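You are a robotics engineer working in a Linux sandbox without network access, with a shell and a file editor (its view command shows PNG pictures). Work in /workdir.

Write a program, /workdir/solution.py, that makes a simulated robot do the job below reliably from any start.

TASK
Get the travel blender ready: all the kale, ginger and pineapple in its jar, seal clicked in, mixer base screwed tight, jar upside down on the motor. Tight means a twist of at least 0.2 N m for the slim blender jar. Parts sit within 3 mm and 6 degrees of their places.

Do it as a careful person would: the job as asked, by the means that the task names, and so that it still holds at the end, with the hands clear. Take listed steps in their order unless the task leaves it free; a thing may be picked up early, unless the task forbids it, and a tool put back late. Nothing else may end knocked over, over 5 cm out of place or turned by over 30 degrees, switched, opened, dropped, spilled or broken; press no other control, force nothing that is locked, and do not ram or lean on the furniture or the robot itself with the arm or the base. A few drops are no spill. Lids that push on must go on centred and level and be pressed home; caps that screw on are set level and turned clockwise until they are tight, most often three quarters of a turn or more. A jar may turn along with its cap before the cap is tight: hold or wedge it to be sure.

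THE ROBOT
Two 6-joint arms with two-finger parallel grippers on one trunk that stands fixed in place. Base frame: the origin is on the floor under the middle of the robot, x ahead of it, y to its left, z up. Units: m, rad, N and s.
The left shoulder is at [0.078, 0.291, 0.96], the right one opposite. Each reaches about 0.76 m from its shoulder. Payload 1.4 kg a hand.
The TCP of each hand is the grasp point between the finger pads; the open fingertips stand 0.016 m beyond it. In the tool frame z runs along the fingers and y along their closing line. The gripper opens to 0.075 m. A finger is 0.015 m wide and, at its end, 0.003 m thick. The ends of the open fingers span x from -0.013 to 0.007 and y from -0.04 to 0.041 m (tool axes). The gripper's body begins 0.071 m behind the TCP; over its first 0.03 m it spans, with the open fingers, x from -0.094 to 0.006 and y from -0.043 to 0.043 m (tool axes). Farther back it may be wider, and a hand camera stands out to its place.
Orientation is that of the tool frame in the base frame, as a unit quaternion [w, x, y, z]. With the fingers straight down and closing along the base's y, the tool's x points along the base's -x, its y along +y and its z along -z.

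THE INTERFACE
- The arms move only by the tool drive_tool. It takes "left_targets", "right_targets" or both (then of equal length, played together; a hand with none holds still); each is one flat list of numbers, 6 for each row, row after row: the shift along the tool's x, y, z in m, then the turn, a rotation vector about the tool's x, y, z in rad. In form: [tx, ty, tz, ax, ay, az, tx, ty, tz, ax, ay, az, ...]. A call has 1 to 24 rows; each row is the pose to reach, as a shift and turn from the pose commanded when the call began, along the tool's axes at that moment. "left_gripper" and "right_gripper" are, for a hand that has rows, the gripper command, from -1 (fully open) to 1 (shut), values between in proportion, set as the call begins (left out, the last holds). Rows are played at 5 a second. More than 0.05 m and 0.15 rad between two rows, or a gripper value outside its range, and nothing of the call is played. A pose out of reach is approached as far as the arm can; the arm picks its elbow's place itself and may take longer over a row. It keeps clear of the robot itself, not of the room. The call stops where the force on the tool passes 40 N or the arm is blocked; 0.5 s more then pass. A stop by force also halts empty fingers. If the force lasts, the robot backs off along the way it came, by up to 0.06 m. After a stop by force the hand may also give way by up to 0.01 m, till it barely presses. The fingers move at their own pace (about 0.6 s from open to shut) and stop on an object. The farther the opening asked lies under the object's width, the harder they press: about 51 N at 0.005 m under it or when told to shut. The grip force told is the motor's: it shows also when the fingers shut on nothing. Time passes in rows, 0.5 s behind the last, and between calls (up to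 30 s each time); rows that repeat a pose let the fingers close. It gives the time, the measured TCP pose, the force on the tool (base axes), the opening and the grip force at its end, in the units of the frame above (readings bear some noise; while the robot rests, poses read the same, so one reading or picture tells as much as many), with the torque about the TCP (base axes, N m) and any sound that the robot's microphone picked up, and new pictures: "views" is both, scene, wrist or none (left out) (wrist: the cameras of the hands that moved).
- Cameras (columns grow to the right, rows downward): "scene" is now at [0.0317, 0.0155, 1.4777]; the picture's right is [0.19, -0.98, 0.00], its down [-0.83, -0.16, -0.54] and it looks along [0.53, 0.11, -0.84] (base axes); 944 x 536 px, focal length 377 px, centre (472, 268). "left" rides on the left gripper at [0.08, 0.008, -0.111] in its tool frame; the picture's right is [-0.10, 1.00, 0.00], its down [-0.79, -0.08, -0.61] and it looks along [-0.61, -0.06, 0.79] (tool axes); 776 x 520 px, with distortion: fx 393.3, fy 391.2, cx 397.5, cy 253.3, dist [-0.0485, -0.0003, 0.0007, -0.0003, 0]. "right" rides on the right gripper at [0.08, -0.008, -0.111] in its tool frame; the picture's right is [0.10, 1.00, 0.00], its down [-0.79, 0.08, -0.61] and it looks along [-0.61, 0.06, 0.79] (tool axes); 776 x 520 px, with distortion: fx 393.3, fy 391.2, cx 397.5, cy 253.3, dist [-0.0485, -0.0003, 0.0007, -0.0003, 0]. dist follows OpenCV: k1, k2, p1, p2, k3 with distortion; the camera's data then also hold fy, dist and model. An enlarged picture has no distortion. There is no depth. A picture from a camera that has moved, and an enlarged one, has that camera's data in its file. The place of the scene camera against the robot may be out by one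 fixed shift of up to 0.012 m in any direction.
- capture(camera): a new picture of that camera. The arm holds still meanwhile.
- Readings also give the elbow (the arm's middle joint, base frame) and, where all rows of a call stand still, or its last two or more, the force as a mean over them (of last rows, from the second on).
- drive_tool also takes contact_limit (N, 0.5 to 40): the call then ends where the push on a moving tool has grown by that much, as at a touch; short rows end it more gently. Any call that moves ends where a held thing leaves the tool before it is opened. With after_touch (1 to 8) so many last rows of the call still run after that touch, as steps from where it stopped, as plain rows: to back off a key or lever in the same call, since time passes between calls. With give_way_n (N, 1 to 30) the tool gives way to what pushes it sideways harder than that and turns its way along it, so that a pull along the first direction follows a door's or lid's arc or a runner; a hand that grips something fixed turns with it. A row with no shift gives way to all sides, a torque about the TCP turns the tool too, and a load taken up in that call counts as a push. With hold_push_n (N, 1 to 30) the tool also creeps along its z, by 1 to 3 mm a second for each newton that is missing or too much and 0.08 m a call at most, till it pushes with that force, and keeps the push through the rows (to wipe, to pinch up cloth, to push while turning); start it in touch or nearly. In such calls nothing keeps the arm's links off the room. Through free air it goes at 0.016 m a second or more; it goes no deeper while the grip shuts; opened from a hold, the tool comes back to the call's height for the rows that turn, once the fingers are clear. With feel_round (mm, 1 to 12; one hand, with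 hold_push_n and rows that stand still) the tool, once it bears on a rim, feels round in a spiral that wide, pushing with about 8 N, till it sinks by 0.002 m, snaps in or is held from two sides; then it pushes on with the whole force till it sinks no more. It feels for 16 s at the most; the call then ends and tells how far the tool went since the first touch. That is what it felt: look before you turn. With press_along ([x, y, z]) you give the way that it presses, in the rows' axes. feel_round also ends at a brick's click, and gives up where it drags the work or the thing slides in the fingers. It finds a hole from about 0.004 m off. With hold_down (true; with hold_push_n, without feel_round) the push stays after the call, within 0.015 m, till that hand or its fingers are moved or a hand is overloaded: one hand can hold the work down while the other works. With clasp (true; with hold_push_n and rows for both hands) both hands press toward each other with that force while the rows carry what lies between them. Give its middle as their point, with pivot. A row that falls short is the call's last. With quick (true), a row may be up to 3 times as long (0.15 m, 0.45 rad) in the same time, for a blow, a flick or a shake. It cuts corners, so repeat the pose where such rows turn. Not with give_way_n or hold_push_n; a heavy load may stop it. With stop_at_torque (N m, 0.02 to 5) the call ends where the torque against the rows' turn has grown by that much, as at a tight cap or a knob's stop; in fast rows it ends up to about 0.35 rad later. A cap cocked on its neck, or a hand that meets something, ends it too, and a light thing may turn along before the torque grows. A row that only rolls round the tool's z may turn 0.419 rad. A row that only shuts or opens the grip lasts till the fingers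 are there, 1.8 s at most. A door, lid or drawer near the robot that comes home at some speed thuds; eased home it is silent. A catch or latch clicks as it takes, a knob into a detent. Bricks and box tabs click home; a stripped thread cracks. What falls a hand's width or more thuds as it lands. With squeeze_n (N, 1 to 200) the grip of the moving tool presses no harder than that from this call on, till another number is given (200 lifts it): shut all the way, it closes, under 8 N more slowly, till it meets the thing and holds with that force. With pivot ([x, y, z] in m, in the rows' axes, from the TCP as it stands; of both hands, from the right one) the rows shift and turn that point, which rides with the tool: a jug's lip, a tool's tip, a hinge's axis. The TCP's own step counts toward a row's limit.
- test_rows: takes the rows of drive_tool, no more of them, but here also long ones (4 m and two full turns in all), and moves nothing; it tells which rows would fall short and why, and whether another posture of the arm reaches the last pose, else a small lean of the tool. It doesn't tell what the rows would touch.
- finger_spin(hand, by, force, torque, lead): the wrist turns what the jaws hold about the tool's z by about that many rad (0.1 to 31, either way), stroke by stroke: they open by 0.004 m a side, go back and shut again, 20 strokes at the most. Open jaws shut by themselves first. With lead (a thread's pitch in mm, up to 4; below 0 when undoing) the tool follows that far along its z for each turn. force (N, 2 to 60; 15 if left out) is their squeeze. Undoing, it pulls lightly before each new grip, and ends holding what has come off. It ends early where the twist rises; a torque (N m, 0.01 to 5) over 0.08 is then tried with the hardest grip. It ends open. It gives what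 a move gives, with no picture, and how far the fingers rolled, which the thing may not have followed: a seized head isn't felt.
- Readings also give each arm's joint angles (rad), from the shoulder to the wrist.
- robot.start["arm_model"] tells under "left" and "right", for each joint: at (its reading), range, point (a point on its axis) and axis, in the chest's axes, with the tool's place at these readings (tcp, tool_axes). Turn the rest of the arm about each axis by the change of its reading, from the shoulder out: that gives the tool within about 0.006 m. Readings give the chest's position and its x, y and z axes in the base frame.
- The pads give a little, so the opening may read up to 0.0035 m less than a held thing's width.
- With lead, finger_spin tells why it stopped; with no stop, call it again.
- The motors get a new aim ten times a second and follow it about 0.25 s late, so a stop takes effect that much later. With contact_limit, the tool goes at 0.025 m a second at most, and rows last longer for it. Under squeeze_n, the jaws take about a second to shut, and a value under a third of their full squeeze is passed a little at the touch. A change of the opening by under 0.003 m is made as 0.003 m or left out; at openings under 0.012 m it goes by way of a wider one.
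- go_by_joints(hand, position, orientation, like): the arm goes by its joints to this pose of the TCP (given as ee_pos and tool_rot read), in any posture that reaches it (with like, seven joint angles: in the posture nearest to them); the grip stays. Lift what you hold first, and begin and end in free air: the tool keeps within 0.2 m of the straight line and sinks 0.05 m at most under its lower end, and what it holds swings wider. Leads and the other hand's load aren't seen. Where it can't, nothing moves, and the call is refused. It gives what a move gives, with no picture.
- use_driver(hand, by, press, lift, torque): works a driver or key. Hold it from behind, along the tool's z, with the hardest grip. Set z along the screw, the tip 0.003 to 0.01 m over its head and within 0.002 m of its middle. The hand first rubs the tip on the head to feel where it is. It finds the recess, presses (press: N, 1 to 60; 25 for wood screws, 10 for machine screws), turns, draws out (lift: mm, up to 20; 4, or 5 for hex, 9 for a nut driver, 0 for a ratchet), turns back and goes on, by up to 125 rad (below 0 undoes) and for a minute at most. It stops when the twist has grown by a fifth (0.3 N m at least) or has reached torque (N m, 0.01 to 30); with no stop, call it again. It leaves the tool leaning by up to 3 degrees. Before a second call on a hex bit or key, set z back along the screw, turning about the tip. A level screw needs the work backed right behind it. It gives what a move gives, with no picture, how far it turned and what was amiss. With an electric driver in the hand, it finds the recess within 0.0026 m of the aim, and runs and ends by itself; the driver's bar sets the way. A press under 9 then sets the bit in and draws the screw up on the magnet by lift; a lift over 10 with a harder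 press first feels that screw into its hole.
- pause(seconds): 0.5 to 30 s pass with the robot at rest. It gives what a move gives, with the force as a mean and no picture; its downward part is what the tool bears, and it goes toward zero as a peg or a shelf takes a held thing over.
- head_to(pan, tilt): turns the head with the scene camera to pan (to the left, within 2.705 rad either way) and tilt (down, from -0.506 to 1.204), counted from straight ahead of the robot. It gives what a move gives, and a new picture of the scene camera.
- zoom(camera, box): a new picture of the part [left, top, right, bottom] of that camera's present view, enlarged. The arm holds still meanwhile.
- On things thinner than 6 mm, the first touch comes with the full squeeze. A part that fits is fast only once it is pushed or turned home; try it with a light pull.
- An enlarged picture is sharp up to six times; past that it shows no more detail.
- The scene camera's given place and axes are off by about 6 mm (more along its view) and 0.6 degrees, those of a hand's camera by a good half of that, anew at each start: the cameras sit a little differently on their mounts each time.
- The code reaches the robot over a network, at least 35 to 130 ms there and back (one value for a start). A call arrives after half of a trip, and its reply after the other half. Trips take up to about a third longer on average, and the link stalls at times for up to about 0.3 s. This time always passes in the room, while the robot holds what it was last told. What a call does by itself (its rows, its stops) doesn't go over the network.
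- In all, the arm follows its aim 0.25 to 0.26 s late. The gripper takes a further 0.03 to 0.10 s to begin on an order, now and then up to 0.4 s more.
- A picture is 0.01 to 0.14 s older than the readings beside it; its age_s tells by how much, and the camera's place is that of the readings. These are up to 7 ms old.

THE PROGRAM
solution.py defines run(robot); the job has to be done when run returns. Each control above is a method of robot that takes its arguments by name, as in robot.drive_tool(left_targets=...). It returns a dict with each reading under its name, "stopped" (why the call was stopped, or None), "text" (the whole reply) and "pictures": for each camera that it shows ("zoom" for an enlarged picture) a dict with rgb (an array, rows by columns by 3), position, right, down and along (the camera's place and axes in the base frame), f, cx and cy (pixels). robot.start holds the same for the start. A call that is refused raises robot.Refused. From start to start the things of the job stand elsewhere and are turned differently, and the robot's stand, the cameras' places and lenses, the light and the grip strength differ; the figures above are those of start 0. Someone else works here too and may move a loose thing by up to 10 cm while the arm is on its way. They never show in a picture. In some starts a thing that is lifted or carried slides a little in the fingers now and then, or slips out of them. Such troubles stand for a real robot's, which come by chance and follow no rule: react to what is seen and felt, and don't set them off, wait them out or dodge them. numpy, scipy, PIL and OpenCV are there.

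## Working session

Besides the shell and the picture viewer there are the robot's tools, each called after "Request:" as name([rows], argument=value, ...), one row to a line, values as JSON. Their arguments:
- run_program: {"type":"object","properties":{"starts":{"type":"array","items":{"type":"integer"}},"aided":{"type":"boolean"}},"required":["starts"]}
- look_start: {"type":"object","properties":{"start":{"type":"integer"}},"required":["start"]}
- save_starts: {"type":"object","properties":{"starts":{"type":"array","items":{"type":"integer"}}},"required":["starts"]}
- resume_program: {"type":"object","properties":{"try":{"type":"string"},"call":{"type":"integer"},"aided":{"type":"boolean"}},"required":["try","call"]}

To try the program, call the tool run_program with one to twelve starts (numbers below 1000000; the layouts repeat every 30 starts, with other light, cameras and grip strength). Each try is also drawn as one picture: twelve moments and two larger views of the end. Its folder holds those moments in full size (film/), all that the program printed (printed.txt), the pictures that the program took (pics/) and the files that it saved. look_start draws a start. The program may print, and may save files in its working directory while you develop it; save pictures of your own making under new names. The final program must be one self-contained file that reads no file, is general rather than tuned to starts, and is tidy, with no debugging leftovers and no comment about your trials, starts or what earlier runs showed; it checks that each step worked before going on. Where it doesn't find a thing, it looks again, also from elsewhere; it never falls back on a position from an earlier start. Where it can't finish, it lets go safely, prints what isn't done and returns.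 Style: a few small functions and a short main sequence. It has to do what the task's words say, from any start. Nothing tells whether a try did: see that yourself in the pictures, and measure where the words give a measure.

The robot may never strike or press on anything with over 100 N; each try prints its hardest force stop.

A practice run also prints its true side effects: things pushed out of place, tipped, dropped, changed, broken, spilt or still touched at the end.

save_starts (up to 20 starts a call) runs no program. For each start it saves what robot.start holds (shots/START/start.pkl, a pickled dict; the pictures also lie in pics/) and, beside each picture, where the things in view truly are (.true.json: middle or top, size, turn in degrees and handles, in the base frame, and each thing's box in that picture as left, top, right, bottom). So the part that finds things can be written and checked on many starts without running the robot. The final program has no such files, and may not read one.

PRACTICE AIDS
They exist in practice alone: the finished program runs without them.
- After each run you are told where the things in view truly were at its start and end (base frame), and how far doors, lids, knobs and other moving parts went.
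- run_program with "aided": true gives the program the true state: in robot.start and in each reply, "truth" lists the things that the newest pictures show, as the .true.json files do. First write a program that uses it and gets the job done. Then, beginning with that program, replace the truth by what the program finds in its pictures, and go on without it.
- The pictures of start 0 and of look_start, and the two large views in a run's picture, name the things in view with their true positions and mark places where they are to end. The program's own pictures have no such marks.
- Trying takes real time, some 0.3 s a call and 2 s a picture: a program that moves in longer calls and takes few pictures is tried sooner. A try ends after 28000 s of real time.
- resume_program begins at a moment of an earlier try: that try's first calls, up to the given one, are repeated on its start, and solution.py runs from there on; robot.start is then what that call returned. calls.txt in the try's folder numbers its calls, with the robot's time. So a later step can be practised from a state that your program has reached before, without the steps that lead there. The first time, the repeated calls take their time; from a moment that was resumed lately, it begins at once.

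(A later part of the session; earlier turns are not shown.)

Request:
run_program(starts=[332,335,336,338,309,310,311,312,313,315], aided=true)

```text
start 332: the program ran to its end; ended at 766 s after 543 calls; force stops 0; side effects: none; picture: runs/060_start332/film.png
truly, at the start (base frame, m): small mixer base middle [0.399, 0.115, 0.758], turned 58.0 degrees; pineapple cube middle [0.462, 0.303, 0.752], turned -144.0 degrees; pineapple cube middle [0.395, -0.006, 0.752], turned 71.0 degrees; pineapple cube middle [0.634, 0.114, 0.752], turned 177.0 degrees; ginger nub middle [0.555, -0.002, 0.751], turned 91.0 degrees; kale wad middle [0.264, 0.431, 0.752], turned -174.0 degrees; kale wad middle [0.272, 0.086, 0.752], turned 51.0 degrees; kale wad middle [0.376, 0.338, 0.752], turned -30.0 degrees; seal ring middle [0.532, -0.086, 0.757], turned -38.0 degrees; slim blender jar middle [0.597, 0.055, 0.817], turned 122.0 degrees; small chopping board middle [0.304, 0.255, 0.746], turned -45.0 degrees; travel blender motor middle [0.513, 0.173, 0.791], turned -45.0 degrees; drying rest middle [0.532, -0.086, 0.747], turned -38.0 degrees; ginger shot pack middle [0.209, 0.513, 0.758], turned 43.0 degrees
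truly, at the end (base frame, m): small mixer base middle [0.514, 0.174, 0.84], turned 78.0 degrees; pineapple cube middle [0.523, 0.182, 0.912], turned 131.0 degrees; pineapple cube middle [0.51, 0.163, 0.869], turned -105.0 degrees; pineapple cube middle [0.518, 0.184, 0.871], turned 99.0 degrees; ginger nub middle [0.524, 0.182, 0.891], turned -50.0 degrees; kale wad middle [0.504, 0.183, 0.936], turned 41.0 degrees; kale wad middle [0.527, 0.171, 0.934], turned 131.0 degrees; kale wad middle [0.5, 0.175, 0.893], turned 119.0 degrees; seal ring middle [0.514, 0.174, 0.842], turned 16.0 degrees; slim blender jar middle [0.514, 0.174, 0.922], turned -28.0 degrees
truly, parts that move: green mailer right back ear turns from 90 (shut) to 0 (open) degrees: 0 at the start, 0 to 0 on the way, 0 at the end; green mailer right lid wing turns from 90 (shut) to 0 (open) degrees: 0 at the start, 0 to 0 on the way, 0 at the end; green mailer lid turns from 90 (shut) to 0 (open) degrees: -0 at the start, -0 to -0 on the way, -0 at the end; green mailer tuck flap turns from 90 (shut) to 0 (open) degrees: 0 at the start, 0 to 0 on the way, 0 at the end; green mailer right outer wall turns from 90 (shut) to 0 (open) degrees: 0 at the start, 0 to 0 on the way, 0 at the end; green mailer right front ear turns from 90 (shut) to 0 (open) degrees: -0 at the start, -0 to -0 on the way, -0 at the end
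  ! seat call 357 the base did not go home
cpu 127 rss 341 MB

start 335: the program ran to its end; ended at 967 s after 530 calls; force stops 1, the hardest at 52 N; side effects: tb base is still touched; picture: runs/060_start335/film.png
truly, at the start (base frame, m): small mixer base middle [0.55, -0.031, 0.758], turned -137.0 degrees; pineapple cube middle [0.269, 0.375, 0.752], turned 65.0 degrees; pineapple cube middle [0.319, 0.184, 0.764], turned -54.0 degrees; pineapple cube middle [0.457, 0.048, 0.752], turned 149.0 degrees; ginger nub middle [0.472, -0.05, 0.751], turned -136.0 degrees; kale wad middle [0.482, 0.284, 0.752], turned -81.0 degrees; kale wad middle [0.438, 0.33, 0.752], turned 24.0 degrees; kale wad middle [0.291, 0.1, 0.752], turned -99.0 degrees; seal ring middle [0.569, -0.161, 0.757], turned -24.0 degrees; slim blender jar middle [0.65, -0.015, 0.817], turned 130.0 degrees; small chopping board middle [0.348, 0.212, 0.746], turned -47.0 degrees; travel blender motor middle [0.548, 0.138, 0.791], turned -45.0 degrees; ginger shot pack middle [0.244, 0.477, 0.758], turned 43.0 degrees; drying rest middle [0.569, -0.161, 0.747], turned -24.0 degrees
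truly, at the end (base frame, m): small mixer base middle [0.147, 0.15, 0.874], turned 170.0 degrees; pineapple cube middle [0.491, 0.22, 0.757], turned 131.0 degrees; pineapple cube middle [0.536, 0.244, 0.76], turned 166.0 degrees; pineapple cube middle [0.575, 0.279, 0.758], turned -45.0 degrees; ginger nub middle [0.566, 0.301, 0.767], turned -140.0 degrees; kale wad middle [0.543, 0.276, 0.763], turned 134.0 degrees; kale wad middle [0.56, 0.26, 0.762], turned 42.0 degrees; kale wad middle [0.508, 0.24, 0.758], turned -92.0 degrees; slim blender jar middle [0.54, 0.258, 0.77], turned -47.0 degrees
truly, parts that move: green mailer right lid wing turns from 90 (shut) to 0 (open) degrees: 0 at the start, 0 to 0 on the way, 0 at the end; green mailer lid turns from 90 (shut) to 0 (open) degrees: -0 at the start, -0 to -0 on the way, -0 at the end; green mailer back wall turns from 90 (shut) to 0 (open) degrees: -0 at the start, -0 to -0 on the way, -0 at the end; green mailer tuck flap turns from 90 (shut) to 0 (open) degrees: 0 at the start, 0 to 0 on the way, 0 at the end; green mailer right inner wall turns from 90 (shut) to 0 (open) degrees: 0 at the start, 0 to 0 on the way, 0 at the end
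  ! seat call 388 the base did not go home
  ! set_down call 392 the left arm was stopped: stopped in row 13 (left hand): the force on the tool passed its limit at 52 N (the readings are from after the stop) (hand on the other arm); the commanded pose is now the measured one
  ! relocate call 414 there is no room to move the base
  ! relocate call 425 there is no room to move the base
  ! survey call 483 the jar was not found
  ! relocate call 498 there is no room to move the jar
  ! relocate call 513 there is no room to move the jar
  ! grasp call 528 the base has been moved
Not done: screwing the base tight, setting the jar on the motor.
cpu 236 rss 346 MB

start 336: the program ran to its end; ended at 712 s after 504 calls; force stops 0; side effects: none; picture: runs/060_start336/film.png
truly, at the start (base frame, m): small mixer base middle [0.309, -0.044, 0.758], turned 104.0 degrees; pineapple cube middle [0.39, -0.021, 0.752], turned -119.0 degrees; pineapple cube middle [0.267, 0.024, 0.752], turned 68.0 degrees; pineapple cube middle [0.422, 0.052, 0.752], turned 159.0 degrees; ginger nub middle [0.509, -0.062, 0.751], turned 107.0 degrees; kale wad middle [0.386, 0.272, 0.752], turned -5.0 degrees; kale wad middle [0.473, -0.004, 0.752], turned 11.0 degrees; kale wad middle [0.581, 0.143, 0.752], turned -106.0 degrees; seal ring middle [0.58, -0.211, 0.757], turned -16.0 degrees; slim blender jar middle [0.588, 0.008, 0.817], turned 141.0 degrees; small chopping board middle [0.304, 0.184, 0.746], turned -45.0 degrees; travel blender motor middle [0.513, 0.103, 0.791], turned -45.0 degrees; drying rest middle [0.58, -0.211, 0.747], turned -16.0 degrees; ginger shot pack middle [0.209, 0.442, 0.758], turned 43.0 degrees
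truly, at the end (base frame, m): small mixer base middle [0.513, 0.103, 0.84], turned -176.0 degrees; pineapple cube middle [0.502, 0.109, 0.911], turned -117.0 degrees; pineapple cube middle [0.523, 0.098, 0.903], turned 63.0 degrees; pineapple cube middle [0.5, 0.108, 0.887], turned -103.0 degrees; ginger nub middle [0.525, 0.114, 0.884], turned -140.0 degrees; kale wad middle [0.502, 0.107, 0.934], turned 109.0 degrees; kale wad middle [0.524, 0.098, 0.867], turned -115.0 degrees; kale wad middle [0.505, 0.112, 0.862], turned -118.0 degrees; seal ring middle [0.513, 0.103, 0.842], turned 69.0 degrees; slim blender jar middle [0.513, 0.103, 0.922], turned 81.0 degrees
truly, parts that move: green mailer right lid wing turns from 90 (shut) to 0 (open) degrees: 0 at the start, 0 to 0 on the way, 0 at the end; green mailer lid turns from 90 (shut) to 0 (open) degrees: -0 at the start, -0 to -0 on the way, -0 at the end; green mailer right inner wall turns from 90 (shut) to 0 (open) degrees: 0 at the start, 0 to 0 on the way, 0 at the end; green mailer right wall top turns from 90 (shut) to 0 (open) degrees: 0 at the start, 0 to 0 on the way, 0 at the end; green mailer right outer wall turns from 90 (shut) to 0 (open) degrees: 0 at the start, 0 to 0 on the way, 0 at the end
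cpu 103 rss 341 MB

start 338: the program ran to its end; ended at 719 s after 492 calls; force stops 0; side effects: none; picture: runs/060_start338/film.png
truly, at the start (base frame, m): small mixer base middle [0.496, 0.317, 0.758], turned 173.0 degrees; pineapple cube middle [0.247, 0.262, 0.764], turned -69.0 degrees; pineapple cube middle [0.291, 0.086, 0.752], turned 70.0 degrees; pineapple cube middle [0.392, -0.012, 0.752], turned -41.0 degrees; ginger nub middle [0.528, 0.015, 0.751], turned 43.0 degrees; kale wad middle [0.245, 0.426, 0.752], turned 100.0 degrees; kale wad middle [0.394, 0.326, 0.752], turned -92.0 degrees; kale wad middle [0.363, 0.245, 0.764], turned -68.0 degrees; seal ring middle [0.689, -0.046, 0.757], turned -12.0 degrees; slim blender jar middle [0.614, 0.207, 0.817], turned 135.0 degrees; small chopping board middle [0.313, 0.241, 0.746], turned -48.0 degrees; travel blender motor middle [0.513, 0.173, 0.791], turned -45.0 degrees; ginger shot pack middle [0.209, 0.513, 0.758], turned 43.0 degrees; leaflet middle [0.684, 0.361, 0.873], turned -44.0 degrees; green mailer right back ear middle [0.07, 0.512, 0.741], turned to 0.0 degrees (shut 90.0, open 0.0)
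truly, at the end (base frame, m): small mixer base middle [0.513, 0.172, 0.84], turned 18.0 degrees; pineapple cube middle [0.501, 0.179, 0.946], turned 51.0 degrees; pineapple cube middle [0.506, 0.162, 0.902], turned -20.0 degrees; pineapple cube middle [0.502, 0.17, 0.88], turned -104.0 degrees; ginger nub middle [0.504, 0.182, 0.859], turned 175.0 degrees; kale wad middle [0.515, 0.158, 0.926], turned -77.0 degrees; kale wad middle [0.518, 0.186, 0.902], turned -29.0 degrees; kale wad middle [0.506, 0.184, 0.923], turned 22.0 degrees; seal ring middle [0.513, 0.172, 0.842], turned -157.0 degrees; slim blender jar middle [0.513, 0.172, 0.922], turned 73.0 degrees
truly, parts that move: green mailer right back ear turns from 90 (shut) to 0 (open) degrees: 0 at the start, 0 to 0 on the way, 0 at the end; green mailer right lid wing turns from 90 (shut) to 0 (open) degrees: 0 at the start, 0 to 0 on the way, 0 at the end; green mailer lid turns from 90 (shut) to 0 (open) degrees: -0 at the start, -0 to -0 on the way, -0 at the end; green mailer back wall turns from 90 (shut) to 0 (open) degrees: -0 at the start, -0 to -0 on the way, -0 at the end; green mailer right inner wall turns from 90 (shut) to 0 (open) degrees: 0 at the start, 0 to 0 on the way, 0 at the end
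cpu 106 rss 333 MB

start 309: the program ran to its end; ended at 680 s after 476 calls; force stops 0; side effects: none; picture: runs/060_start309/film.png
truly, at the start (base frame, m): small mixer base middle [0.513, 0.042, 0.758], turned -9.0 degrees; pineapple cube middle [0.268, 0.317, 0.764], turned -72.0 degrees; pineapple cube middle [0.448, 0.344, 0.752], turned -77.0 degrees; pineapple cube middle [0.424, 0.414, 0.752], turned -69.0 degrees; ginger nub middle [0.293, 0.152, 0.751], turned -91.0 degrees; kale wad middle [0.306, 0.382, 0.764], turned -45.0 degrees; kale wad middle [0.489, 0.316, 0.752], turned 174.0 degrees; kale wad middle [0.389, 0.091, 0.752], turned -107.0 degrees; seal ring middle [0.649, -0.08, 0.757], turned -76.0 degrees; slim blender jar middle [0.649, 0.138, 0.817], turned 153.0 degrees; small chopping board middle [0.333, 0.293, 0.746], turned -50.0 degrees; travel blender motor middle [0.548, 0.209, 0.791], turned -45.0 degrees; ginger shot pack middle [0.244, 0.548, 0.758], turned 43.0 degrees; leaflet middle [0.692, 0.335, 0.873], turned -43.0 degrees; green mailer right outer wall middle [0.056, 0.49, 0.741], turned to 0.0 degrees (shut 90.0, open 0.0); green mailer right back ear middle [0.105, 0.547, 0.741], turned to 0.0 degrees (shut 90.0, open 0.0)
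truly, at the end (base frame, m): small mixer base middle [0.548, 0.208, 0.84], turned 12.0 degrees; pineapple cube middle [0.537, 0.204, 0.931], turned 162.0 degrees; pineapple cube middle [0.539, 0.201, 0.882], turned -42.0 degrees; pineapple cube middle [0.551, 0.22, 0.909], turned -8.0 degrees; ginger nub middle [0.545, 0.224, 0.932], turned 82.0 degrees; kale wad middle [0.544, 0.194, 0.908], turned 163.0 degrees; kale wad middle [0.54, 0.215, 0.863], turned 173.0 degrees; kale wad middle [0.558, 0.218, 0.886], turned 60.0 degrees; seal ring middle [0.548, 0.208, 0.842], turned -79.0 degrees; slim blender jar middle [0.548, 0.208, 0.922], turned 151.0 degrees
truly, parts that move: green mailer right outer wall turns from 90 (shut) to 0 (open) degrees: 0 at the start, 0 to 0 on the way, 0 at the end; green mailer right back ear turns from 90 (shut) to 0 (open) degrees: 0 at the start, 0 to 0 on the way, 0 at the end; green mailer right inner wall turns from 90 (shut) to 0 (open) degrees: 0 at the start, 0 to 0 on the way, 0 at the end; green mailer right lid wing turns from 90 (shut) to 0 (open) degrees: 0 at the start, 0 to 0 on the way, 0 at the end; green mailer right wall top turns from 90 (shut) to 0 (open) degrees: 0 at the start, 0 to 0 on the way, 0 at the end
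cpu 103 rss 345 MB

start 310: the program ran to its end; ended at 660 s after 443 calls; force stops 0; side effects: none; picture: runs/060_start310/film.png
truly, at the start (base frame, m): small mixer base middle [0.434, -0.05, 0.758], turned 125.0 degrees; pineapple cube middle [0.316, 0.042, 0.752], turned -126.0 degrees; pineapple cube middle [0.275, -0.016, 0.752], turned 83.0 degrees; pineapple cube middle [0.59, 0.101, 0.752], turned 123.0 degrees; ginger nub middle [0.496, -0.012, 0.751], turned -62.0 degrees; kale wad middle [0.381, 0.062, 0.752], turned 123.0 degrees; kale wad middle [0.195, 0.099, 0.752], turned -106.0 degrees; kale wad middle [0.217, 0.395, 0.752], turned -173.0 degrees; seal ring middle [0.634, -0.062, 0.757], turned -31.0 degrees; slim blender jar middle [0.53, 0.047, 0.817], turned 141.0 degrees; small chopping board middle [0.269, 0.219, 0.746], turned -45.0 degrees; travel blender motor middle [0.477, 0.138, 0.791], turned -45.0 degrees; leaflet middle [0.625, 0.339, 0.873], turned -27.0 degrees; ginger shot pack middle [0.173, 0.477, 0.758], turned 43.0 degrees
truly, at the end (base frame, m): small mixer base middle [0.478, 0.138, 0.84], turned -63.0 degrees; pineapple cube middle [0.477, 0.15, 0.934], turned 5.0 degrees; pineapple cube middle [0.489, 0.138, 0.913], turned 54.0 degrees; pineapple cube middle [0.485, 0.148, 0.889], turned -42.0 degrees; ginger nub middle [0.47, 0.152, 0.91], turned 115.0 degrees; kale wad middle [0.469, 0.13, 0.864], turned 153.0 degrees; kale wad middle [0.485, 0.148, 0.863], turned -30.0 degrees; kale wad middle [0.476, 0.152, 0.958], turned -98.0 degrees; seal ring middle [0.478, 0.138, 0.842], turned 107.0 degrees; slim blender jar middle [0.478, 0.138, 0.922], turned -159.0 degrees
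truly, parts that move: green mailer right lid wing turns from 90 (shut) to 0 (open) degrees: 0 at the start, 0 to 0 on the way, 0 at the end; green mailer lid turns from 90 (shut) to 0 (open) degrees: -0 at the start, -0 to -0 on the way, -0 at the end; green mailer tuck flap turns from 90 (shut) to 0 (open) degrees: 0 at the start, 0 to 0 on the way, 0 at the end; green mailer right inner wall turns from 90 (shut) to 0 (open) degrees: 0 at the start, 0 to 0 on the way, 0 at the end; green mailer right wall top turns from 90 (shut) to 0 (open) degrees: 0 at the start, 0 to 0 on the way, 0 at the end; green mailer right front ear turns from 90 (shut) to 0 (open) degrees: -0 at the start, -0 to -0 on the way, -0 at the end
cpu 103 rss 345 MB

start 311: the program ran to its end; ended at 700 s after 480 calls; force stops 0; side effects: none; picture: runs/060_start311/film.png
truly, at the start (base frame, m): small mixer base middle [0.569, -0.154, 0.758], turned -177.0 degrees; pineapple cube middle [0.262, 0.125, 0.764], turned -59.0 degrees; pineapple cube middle [0.326, -0.074, 0.752], turned -77.0 degrees; pineapple cube middle [0.556, 0.136, 0.752], turned -165.0 degrees; ginger nub middle [0.443, -0.104, 0.751], turned 2.0 degrees; kale wad middle [0.366, 0.276, 0.752], turned 26.0 degrees; kale wad middle [0.46, -0.049, 0.752], turned -83.0 degrees; kale wad middle [0.501, 0.179, 0.752], turned 108.0 degrees; seal ring middle [0.592, -0.291, 0.757], turned -61.0 degrees; slim blender jar middle [0.726, -0.049, 0.817], turned 114.0 degrees; ginger shot pack middle [0.279, 0.371, 0.758], turned 43.0 degrees; green mailer right lid wing middle [0.186, 0.435, 0.741], turned to 0.0 degrees (shut 90.0, open 0.0); leaflet middle [0.293, 0.674, 0.873], turned -45.0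 degrees; green mailer tuck flap middle [0.169, 0.55, 0.741], turned to 0.0 degrees (shut 90.0, open 0.0); green mailer lid middle [0.118, 0.5, 0.741], turned to -0.0 degrees (shut 90.0, open 0.0); green mailer back wall middle [0.066, 0.447, 0.741], turned to -0.0 degrees (shut 90.0, open 0.0)
truly, at the end (base frame, m): small mixer base middle [0.584, 0.032, 0.84], turned 116.0 degrees; pineapple cube middle [0.574, 0.028, 0.974], turned 37.0 degrees; pineapple cube middle [0.579, 0.043, 0.951], turned 114.0 degrees; pineapple cube middle [0.587, 0.041, 0.866], turned 179.0 degrees; ginger nub middle [0.595, 0.022, 0.955], turned 171.0 degrees; kale wad middle [0.595, 0.041, 0.972], turned -143.0 degrees; kale wad middle [0.572, 0.039, 0.887], turned 72.0 degrees; kale wad middle [0.599, 0.034, 0.89], turned 121.0 degrees; seal ring middle [0.584, 0.032, 0.842], turned 5.0 degrees; slim blender jar middle [0.584, 0.032, 0.922], turned -140.0 degrees
truly, parts that move: green mailer right lid wing turns from 90 (shut) to 0 (open) degrees: 0 at the start, 0 to 0 on the way, 0 at the end; green mailer tuck flap turns from 90 (shut) to 0 (open) degrees: 0 at the start, 0 to 0 on the way, 0 at the end; green mailer lid turns from 90 (shut) to 0 (open) degrees: -0 at the start, -0 to -0 on the way, -0 at the end; green mailer back wall turns from 90 (shut) to 0 (open) degrees: -0 at the start, -0 to -0 on the way, -0 at the end; green mailer right inner wall turns from 90 (shut) to 0 (open) degrees: 0 at the start, 0 to 0 on the way, 0 at the end; green mailer right wall top turns from 90 (shut) to 0 (open) degrees: 0 at the start, 0 to 0 on the way, 0 at the end; green mailer right back ear turns from 90 (shut) to 0 (open) degrees: 0 at the start, 0 to 0 on the way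, 0 at the end; green mailer right outer wall turns from 90 (shut) to 0 (open) degrees: 0 at the start, 0 to 0 on the way, 0 at the end
cpu 105 rss 343 MB

start 312: the program ran to its end; ended at 595 s after 439 calls; force stops 0; side effects: none; picture: runs/060_start312/film.png
truly, at the start (base frame, m): small mixer base middle [0.505, -0.16, 0.758], turned -91.0 degrees; pineapple cube middle [0.263, 0.31, 0.752], turned -163.0 degrees; pineapple cube middle [0.525, 0.199, 0.752], turned 106.0 degrees; pineapple cube middle [0.361, -0.112, 0.752], turned -158.0 degrees; ginger nub middle [0.403, 0.263, 0.751], turned -6.0 degrees; kale wad middle [0.351, -0.027, 0.752], turned -142.0 degrees; kale wad middle [0.448, 0.211, 0.752], turned 169.0 degrees; kale wad middle [0.42, -0.048, 0.752], turned 155.0 degrees; seal ring middle [0.647, -0.087, 0.757], turned -56.0 degrees; slim blender jar middle [0.679, 0.013, 0.817], turned 141.0 degrees; small chopping board middle [0.339, 0.148, 0.746], turned -45.0 degrees; ginger shot pack middle [0.244, 0.407, 0.758], turned 43.0 degrees; travel blender motor middle [0.548, 0.067, 0.791], turned -45.0 degrees
truly, at the end (base frame, m): small mixer base middle [0.549, 0.067, 0.84], turned -166.0 degrees; pineapple cube middle [0.558, 0.059, 0.933], turned -145.0 degrees; pineapple cube middle [0.548, 0.075, 0.864], turned -126.0 degrees; pineapple cube middle [0.56, 0.07, 0.912], turned 126.0 degrees; ginger nub middle [0.544, 0.083, 0.923], turned -133.0 degrees; kale wad middle [0.561, 0.074, 0.889], turned 92.0 degrees; kale wad middle [0.537, 0.061, 0.909], turned 115.0 degrees; kale wad middle [0.537, 0.073, 0.887], turned -33.0 degrees; seal ring middle [0.549, 0.067, 0.842], turned -135.0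 degrees; slim blender jar middle [0.549, 0.067, 0.925], turned -96.0 degrees
truly, parts that move: green mailer lid turns from 90 (shut) to 0 (open) degrees: -0 at the start, -0 to -0 on the way, -0 at the end; green mailer tuck flap turns from 90 (shut) to 0 (open) degrees: 0 at the start, 0 to 0 on the way, 0 at the end; green mailer left lid wing turns from 90 (shut) to 0 (open) degrees: 0 at the start, 0 to 0 on the way, 0 at the end; green mailer right inner wall turns from 90 (shut) to 0 (open) degrees: 0 at the start, 0 to 0 on the way, 0 at the end; green mailer right back ear turns from 90 (shut) to 0 (open) degrees: 0 at the start, 0 to 0 on the way, 0 at the end; green mailer right lid wing turns from 90 (shut) to 0 (open) degrees: 0 at the start, 0 to 0 on the way, 0 at the end; green mailer right wall top turns from 90 (shut) to 0 (open) degrees: 0 at the start, 0 to 0 on the way, 0 at the end; green mailer right outer wall turns from 90 (shut) to 0 (open) degrees: 0 at the start, 0 to 0 on the way, 0 at the end
  ! close_on call 243 the fingers did not close on the ring
cpu 105 rss 372 MB

start 313: the program ran to its end; ended at 567 s after 414 calls; force stops 0; side effects: none; picture: runs/060_start313/film.png
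truly, at the start (base frame, m): small mixer base middle [0.336, -0.385, 0.758], turned -93.0 degrees; pineapple cube middle [0.305, -0.195, 0.752], turned -109.0 degrees; pineapple cube middle [0.399, -0.19, 0.752], turned -77.0 degrees; pineapple cube middle [0.324, -0.099, 0.752], turned 47.0 degrees; ginger nub middle [0.57, -0.144, 0.751], turned -145.0 degrees; kale wad middle [0.582, -0.019, 0.752], turned -126.0 degrees; kale wad middle [0.522, 0.115, 0.752], turned -136.0 degrees; kale wad middle [0.389, -0.308, 0.752], turned 116.0 degrees; seal ring middle [0.504, -0.539, 0.757], turned -65.0 degrees; slim blender jar middle [0.569, -0.406, 0.817], turned 104.0 degrees; green mailer right front ear middle [0.311, 0.313, 0.741], turned to -0.0 degrees (shut 90.0, open 0.0); green mailer right outer wall middle [0.386, 0.308, 0.741], turned to 0.0 degrees (shut 90.0, open 0.0); green mailer right wall top middle [0.386, 0.28, 0.741], turned to 0.0 degrees (shut 90.0, open 0.0); green mailer right inner wall middle [0.386, 0.253, 0.741], turned to 0.0 degrees (shut 90.0, open 0.0); green mailer front wall middle [0.31, 0.42, 0.741], turned to 0.0 degrees (shut 90.0, open 0.0); green mailer middle [0.386, 0.42, 0.741], turned -90.0 degrees
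truly, at the end (base frame, m): small mixer base middle [0.536, -0.24, 0.84], turned 93.0 degrees; pineapple cube middle [0.546, -0.237, 0.933], turned -58.0 degrees; pineapple cube middle [0.53, -0.252, 0.912], turned -37.0 degrees; pineapple cube middle [0.541, -0.231, 0.894], turned 133.0 degrees; ginger nub middle [0.542, -0.256, 0.891], turned 4.0 degrees; kale wad middle [0.546, -0.244, 0.862], turned 107.0 degrees; kale wad middle [0.524, -0.245, 0.877], turned -68.0 degrees; kale wad middle [0.524, -0.248, 0.936], turned 138.0 degrees; seal ring middle [0.536, -0.24, 0.842], turned -168.0 degrees; slim blender jar middle [0.536, -0.24, 0.925], turned 140.0 degrees
truly, parts that move: green mailer right front ear turns from 90 (shut) to 0 (open) degrees: -0 at the start, -0 to -0 on the way, -0 at the end; green mailer right outer wall turns from 90 (shut) to 0 (open) degrees: 0 at the start, 0 to 0 on the way, 0 at the end; green mailer right wall top turns from 90 (shut) to 0 (open) degrees: 0 at the start, 0 to 0 on the way, 0 at the end; green mailer right inner wall turns from 90 (shut) to 0 (open) degrees: 0 at the start, 0 to 0 on the way, 0 at the end; green mailer front wall turns from 90 (shut) to 0 (open) degrees: 0 at the start, 0 to 0 on the way, 0 at the end; green mailer right back ear turns from 90 (shut) to 0 (open) degrees: 0 at the start, 0 to 0 on the way, 0 at the end; green mailer right lid wing turns from 90 (shut) to 0 (open) degrees: 0 at the start, 0 to 0 on the way, 0 at the end
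cpu 100 rss 348 MB

start 315: the program ran to its end; ended at 767 s after 558 calls; force stops 0; side effects: none; picture: runs/060_start315/film.png
truly, at the start (base frame, m): small mixer base middle [0.504, 0.02, 0.758], turned -63.0 degrees; pineapple cube middle [0.23, 0.27, 0.764], turned -69.0 degrees; pineapple cube middle [0.421, 0.293, 0.752], turned 83.0 degrees; pineapple cube middle [0.315, 0.182, 0.764], turned -53.0 degrees; ginger nub middle [0.617, 0.156, 0.751], turned 50.0 degrees; kale wad middle [0.389, 0.058, 0.752], turned 115.0 degrees; kale wad middle [0.269, 0.117, 0.752], turned -113.0 degrees; kale wad middle [0.415, 0.106, 0.752], turned -165.0 degrees; seal ring middle [0.619, -0.097, 0.757], turned -83.0 degrees; slim blender jar middle [0.646, 0.089, 0.817], turned 154.0 degrees; small chopping board middle [0.297, 0.25, 0.746], turned -48.0 degrees; travel blender motor middle [0.513, 0.173, 0.791], turned -45.0 degrees; ginger shot pack middle [0.209, 0.513, 0.758], turned 43.0 degrees; leaflet middle [0.619, 0.391, 0.873], turned -51.0 degrees; drying rest middle [0.619, -0.097, 0.747], turned -83.0 degrees; green mailer right back ear middle [0.07, 0.512, 0.741], turned to 0.0 degrees (shut 90.0, open 0.0)
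truly, at the end (base frame, m): small mixer base middle [0.513, 0.174, 0.84], turned 26.0 degrees; pineapple cube middle [0.506, 0.171, 0.866], turned 24.0 degrees; pineapple cube middle [0.506, 0.164, 0.935], turned -63.0 degrees; pineapple cube middle [0.504, 0.168, 0.96], turned -169.0 degrees; ginger nub middle [0.499, 0.182, 0.915], turned 82.0 degrees; kale wad middle [0.499, 0.175, 0.892], turned -86.0 degrees; kale wad middle [0.522, 0.183, 0.919], turned -107.0 degrees; kale wad middle [0.518, 0.161, 0.907], turned -96.0 degrees; seal ring middle [0.513, 0.174, 0.842], turned -23.0 degrees; slim blender jar middle [0.513, 0.174, 0.922], turned 12.0 degrees
truly, parts that move: green mailer right back ear turns from 90 (shut) to 0 (open) degrees: 0 at the start, 0 to 0 on the way, 0 at the end; green mailer right lid wing turns from 90 (shut) to 0 (open) degrees: 0 at the start, 0 to 0 on the way, 0 at the end; green mailer back wall turns from 90 (shut) to 0 (open) degrees: -0 at the start, -0 to -0 on the way, -0 at the end; green mailer right inner wall turns from 90 (shut) to 0 (open) degrees: 0 at the start, 0 to 0 on the way, 0 at the end; green mailer right wall top turns from 90 (shut) to 0 (open) degrees: 0 at the start, 0 to 0 on the way, 0 at the end; green mailer right outer wall turns from 90 (shut) to 0 (open) degrees: 0 at the start, 0 to 0 on the way, 0 at the end
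  ! press_seal call 341 the base is not where it was seen
cpu 129 rss 346 MB
```

```bash
cd /workdir/dev; for s in 312 313 332 335 315; do echo "=== $s"; awk '/ screw_base/{f=1} /CHECKPOINT screw_base/{f=0} f' ../runs/060_start$s/log.txt | grep -E "seat|stroke|twist|hold moved|closed jar|!|fit jar|heard" | grep -v "seat left\|seat right" | sed 's/  */ /g; s/stopped in row.*//; s/\[ *\([0-9]*\) [0-9]*s\]/\1/' | cut -c1-120 | head -24; done
```

```text
=== 312
336 hold moved 1.6 before err [ 0. 1. -1.] after err [ 1. 2. -0.]
341 hold moved 0.0 before err [ 1. 2. -0.] after err [ 1. 2. -0.]
355 fit jar 0.22 moved [ 0. 0. 0. -1.8 -1. 0. ] err [ 1. -1. -3.]
360 closed jar [-0.3 0.2 -0.6] [-1.2 0. -0.7] 0.058 tilt -0.01
363 hold moved 1.8 before err [0. 0. 0.] after err [ 1. 1. -1.]
371 seat [-1.236 1.532 6.66 ]
372 stroke 1.594050695042908 None
379 stroke 0.2830164887968095 
380 twist [-0.37, -0.16, 0.24] [0.51, 0.14, -0.19]
381 twist [-0.46, 0.13, 0.61] [0.57, -0.04, -0.54]
=== 313
308 hold moved 1.7 before err [ 1. -3. -2.] after err [ 1. -3. -3.]
313 hold moved 0.0 before err [ 1. -4. -3.] after err [ 1. -4. -3.]
326 fit jar 0.26 moved [ 0. 0. 0. -1.7 0.2 0. ] err [ 0. -2. 4.]
330 closed jar [-0.8 0.2 -0.5] [-0.1 0.7 -1.1] 0.0592 tilt -0.02
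333 hold moved 2.1 before err [ 4. -0. -2.] after err [ 4. -1. 0.]
341 seat [ 1.383 -0.29 1.51 ]
342 stroke 1.3004325025595929 
349 stroke 0.761055048074156 
350 twist [-0.31, 0.03, 0.27] [0.47, -0.06, -0.28]
351 twist [-0.73, 0.12, 0.74] [1.03, -0.18, -0.65]
=== 332
299 hold moved 2.6 before err [-0. -1. -1.] after err [-0. 1. -0.]
304 hold moved 1.4 before err [-0. 1. 1.] after err [-0. 1. -1.]
320 fit jar 0.23 moved [ 0. 0. 0. -2. -1.1 0. ] err [ 0. -1. -1.]
323 closed jar [ 0.5 -0.2 -0.5] [ 0.6 0.3 -0.6] 0.0595 tilt 0.01
326 hold moved 1.6 before err [ 2. 1. -2.] after err [ 1. -0. -2.]
331 seat [-0.142 -0.513 13.593]
334 hold moved 1.2 before err [ 1. 1. -2.] after err [ 1. 1. -2.]
337 seat [ 0.687 0.264 11.607]
340 hold moved 0.0 before err [ 2. 1. -2.] after err [ 2. 1. -2.]
346 seat [-0.81 0.301 12.446]
349 hold moved 1.1 before err [ 1. -0. -2.] after err [ 2. 1. -2.]
356 seat [-0.391 0.09 11.643]
357 ! seat call 357 the base did not go home
360 hold moved 0.0 before err [ 2. 2. -2.] after err [ 2. 2. -2.]
364 [364] drive_tool {'squeeze_n': 200, 'left_gripper': -1.0} -> None heard: thud
375 fit jar 0.31 moved [0. 0. 0. 3. 1.6 0. ] err [ 3. 0. -1.]
390 hold moved 1.9 before err [ 2. 0. -1.] after err [1. 1. 0.]
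394 hold moved 0.0 before err [0. 2. 0.] after err [0. 2. 0.]
410 fit jar 0.22 moved [ 0. 0. 0. -2.1 -1.1 0. ] err [ 1. -1. -1.]
415 closed jar [-0.3 0. -0.5] [-0.9 0.5 -0.9] 0.0585 tilt 0.01
418 hold moved 2.4 before err [ 2. 1. -1.] after err [ 2. 0. -2.]
422 seat [ 0.296 -0.213 14.083]
425 hold moved 2.5 before err [ 2. 1. -4.] after err [ 2. 1. -2.]
429 seat [ 0.956 0.536 13.164]
=== 335
329 hold moved 1.9 before err [ 2. -2. -1.] after err [ 2. -1. 1.]
334 hold moved 0.0 before err [2. 1. 1.] after err [2. 1. 1.]
348 fit jar 0.20 moved [ 0. 0. 0. -4.5 1.4 0. ] err [-3. -1. -1.]
351 closed jar [ 0.5 0.2 -0.1] [-0. 0.6 -0.8] 0.0592 tilt 0.00
354 hold moved 4.7 before err [ 0. 2. -0.] after err [ 2. -1. -2.]
362 seat [ 0.24 -1.219 13.646]
365 hold moved 4.4 before err [ 3. 0. -4.] after err [ 2. -1. -1.]
370 seat [-0.14 -1.15 16.49]
373 hold moved 4.3 before err [ 1. -3. -5.] after err [ 2. -1. -1.]
378 seat [ 0.525 -1.664 14.005]
381 hold moved 1.5 before err [ 3. -1. -3.] after err [ 3. -1. -1.]
387 seat [ 0.183 -1.492 14.927]
388 ! seat call 388 the base did not go home
391 hold moved 3.3 before err [ 2. -1. -5.] after err [ 2. -1. -2.]
392 ! set_down call 392 the left arm was stopped: 
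395 hold moved 5.8 before err [ 1. -3. -3.] after err [ 4. 1. -4.]
406 [406] drive_tool {'squeeze_n': 200, 'right_gripper': -1.0} -> None heard: thud | stops so far: 1, the hardest at 52 
414 fit jar 0.18 moved [ 0. 0. 0. -7.9 1.2 0. ] err [-131. -81. 58.]
414 ! relocate call 414 there is no room to move the base
422 fit jar 0.18 moved [ 0. 0. 0. 1. -4.5 0. ] err [-130. -85. 58.]
425 fit jar 0.10 moved [0. 0. 0. 3.8 4.9 0. ] err [-127. -76. 58.]
425 fit jar 0.16 moved [0. 0. 0. 2.7 5.3 0. ] err [-89. -64. 60.]
425 ! relocate call 425 there is no room to move the base
431 fit jar 0.17 moved [0. 0. 0. 1.9 3.9 0. ] err [-90. -65. 60.]
=== 315
418 hold moved 4.7 before err [-3. -1. -2.] after err [ 2. -1. -1.]
423 hold moved 0.0 before err [ 2. -1. -2.] after err [ 2. -1. -2.]
437 fit jar 0.23 moved [ 0. 0. 0. -0.9 -0. 0. ] err [ 2. 0. -0.]
444 closed jar [-0.1 -0.3 -0.6] [ 0.8 -0.8 -1.9] 0.0588 tilt 0.00
447 hold moved 2.4 before err [ 1. -2. -1.] after err [ 1. -0. -0.]
450 seat [ 0.327 -0.408 14.874]
453 hold moved 4.9 before err [ 1. 2. -4.] after err [ 0. -0. 0.]
460 seat [-1.686 -0.27 6.787]
461 stroke 1.592604688202042 None
470 stroke 1.5969903862747215 None
476 stroke 1.5829846418325013 None
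484 stroke 1.568962917969122 None
493 stroke 0.26496158624985766 
494 twist [0.02, -0.05, 0.25] [-0.02, 0.1, -0.23]
495 twist [0.09, -0.06, 0.46] [-0.09, 0.07, -0.36]
496 twist [-0.04, -0.01, 0.56] [-0.01, 0.07, -0.54]
```

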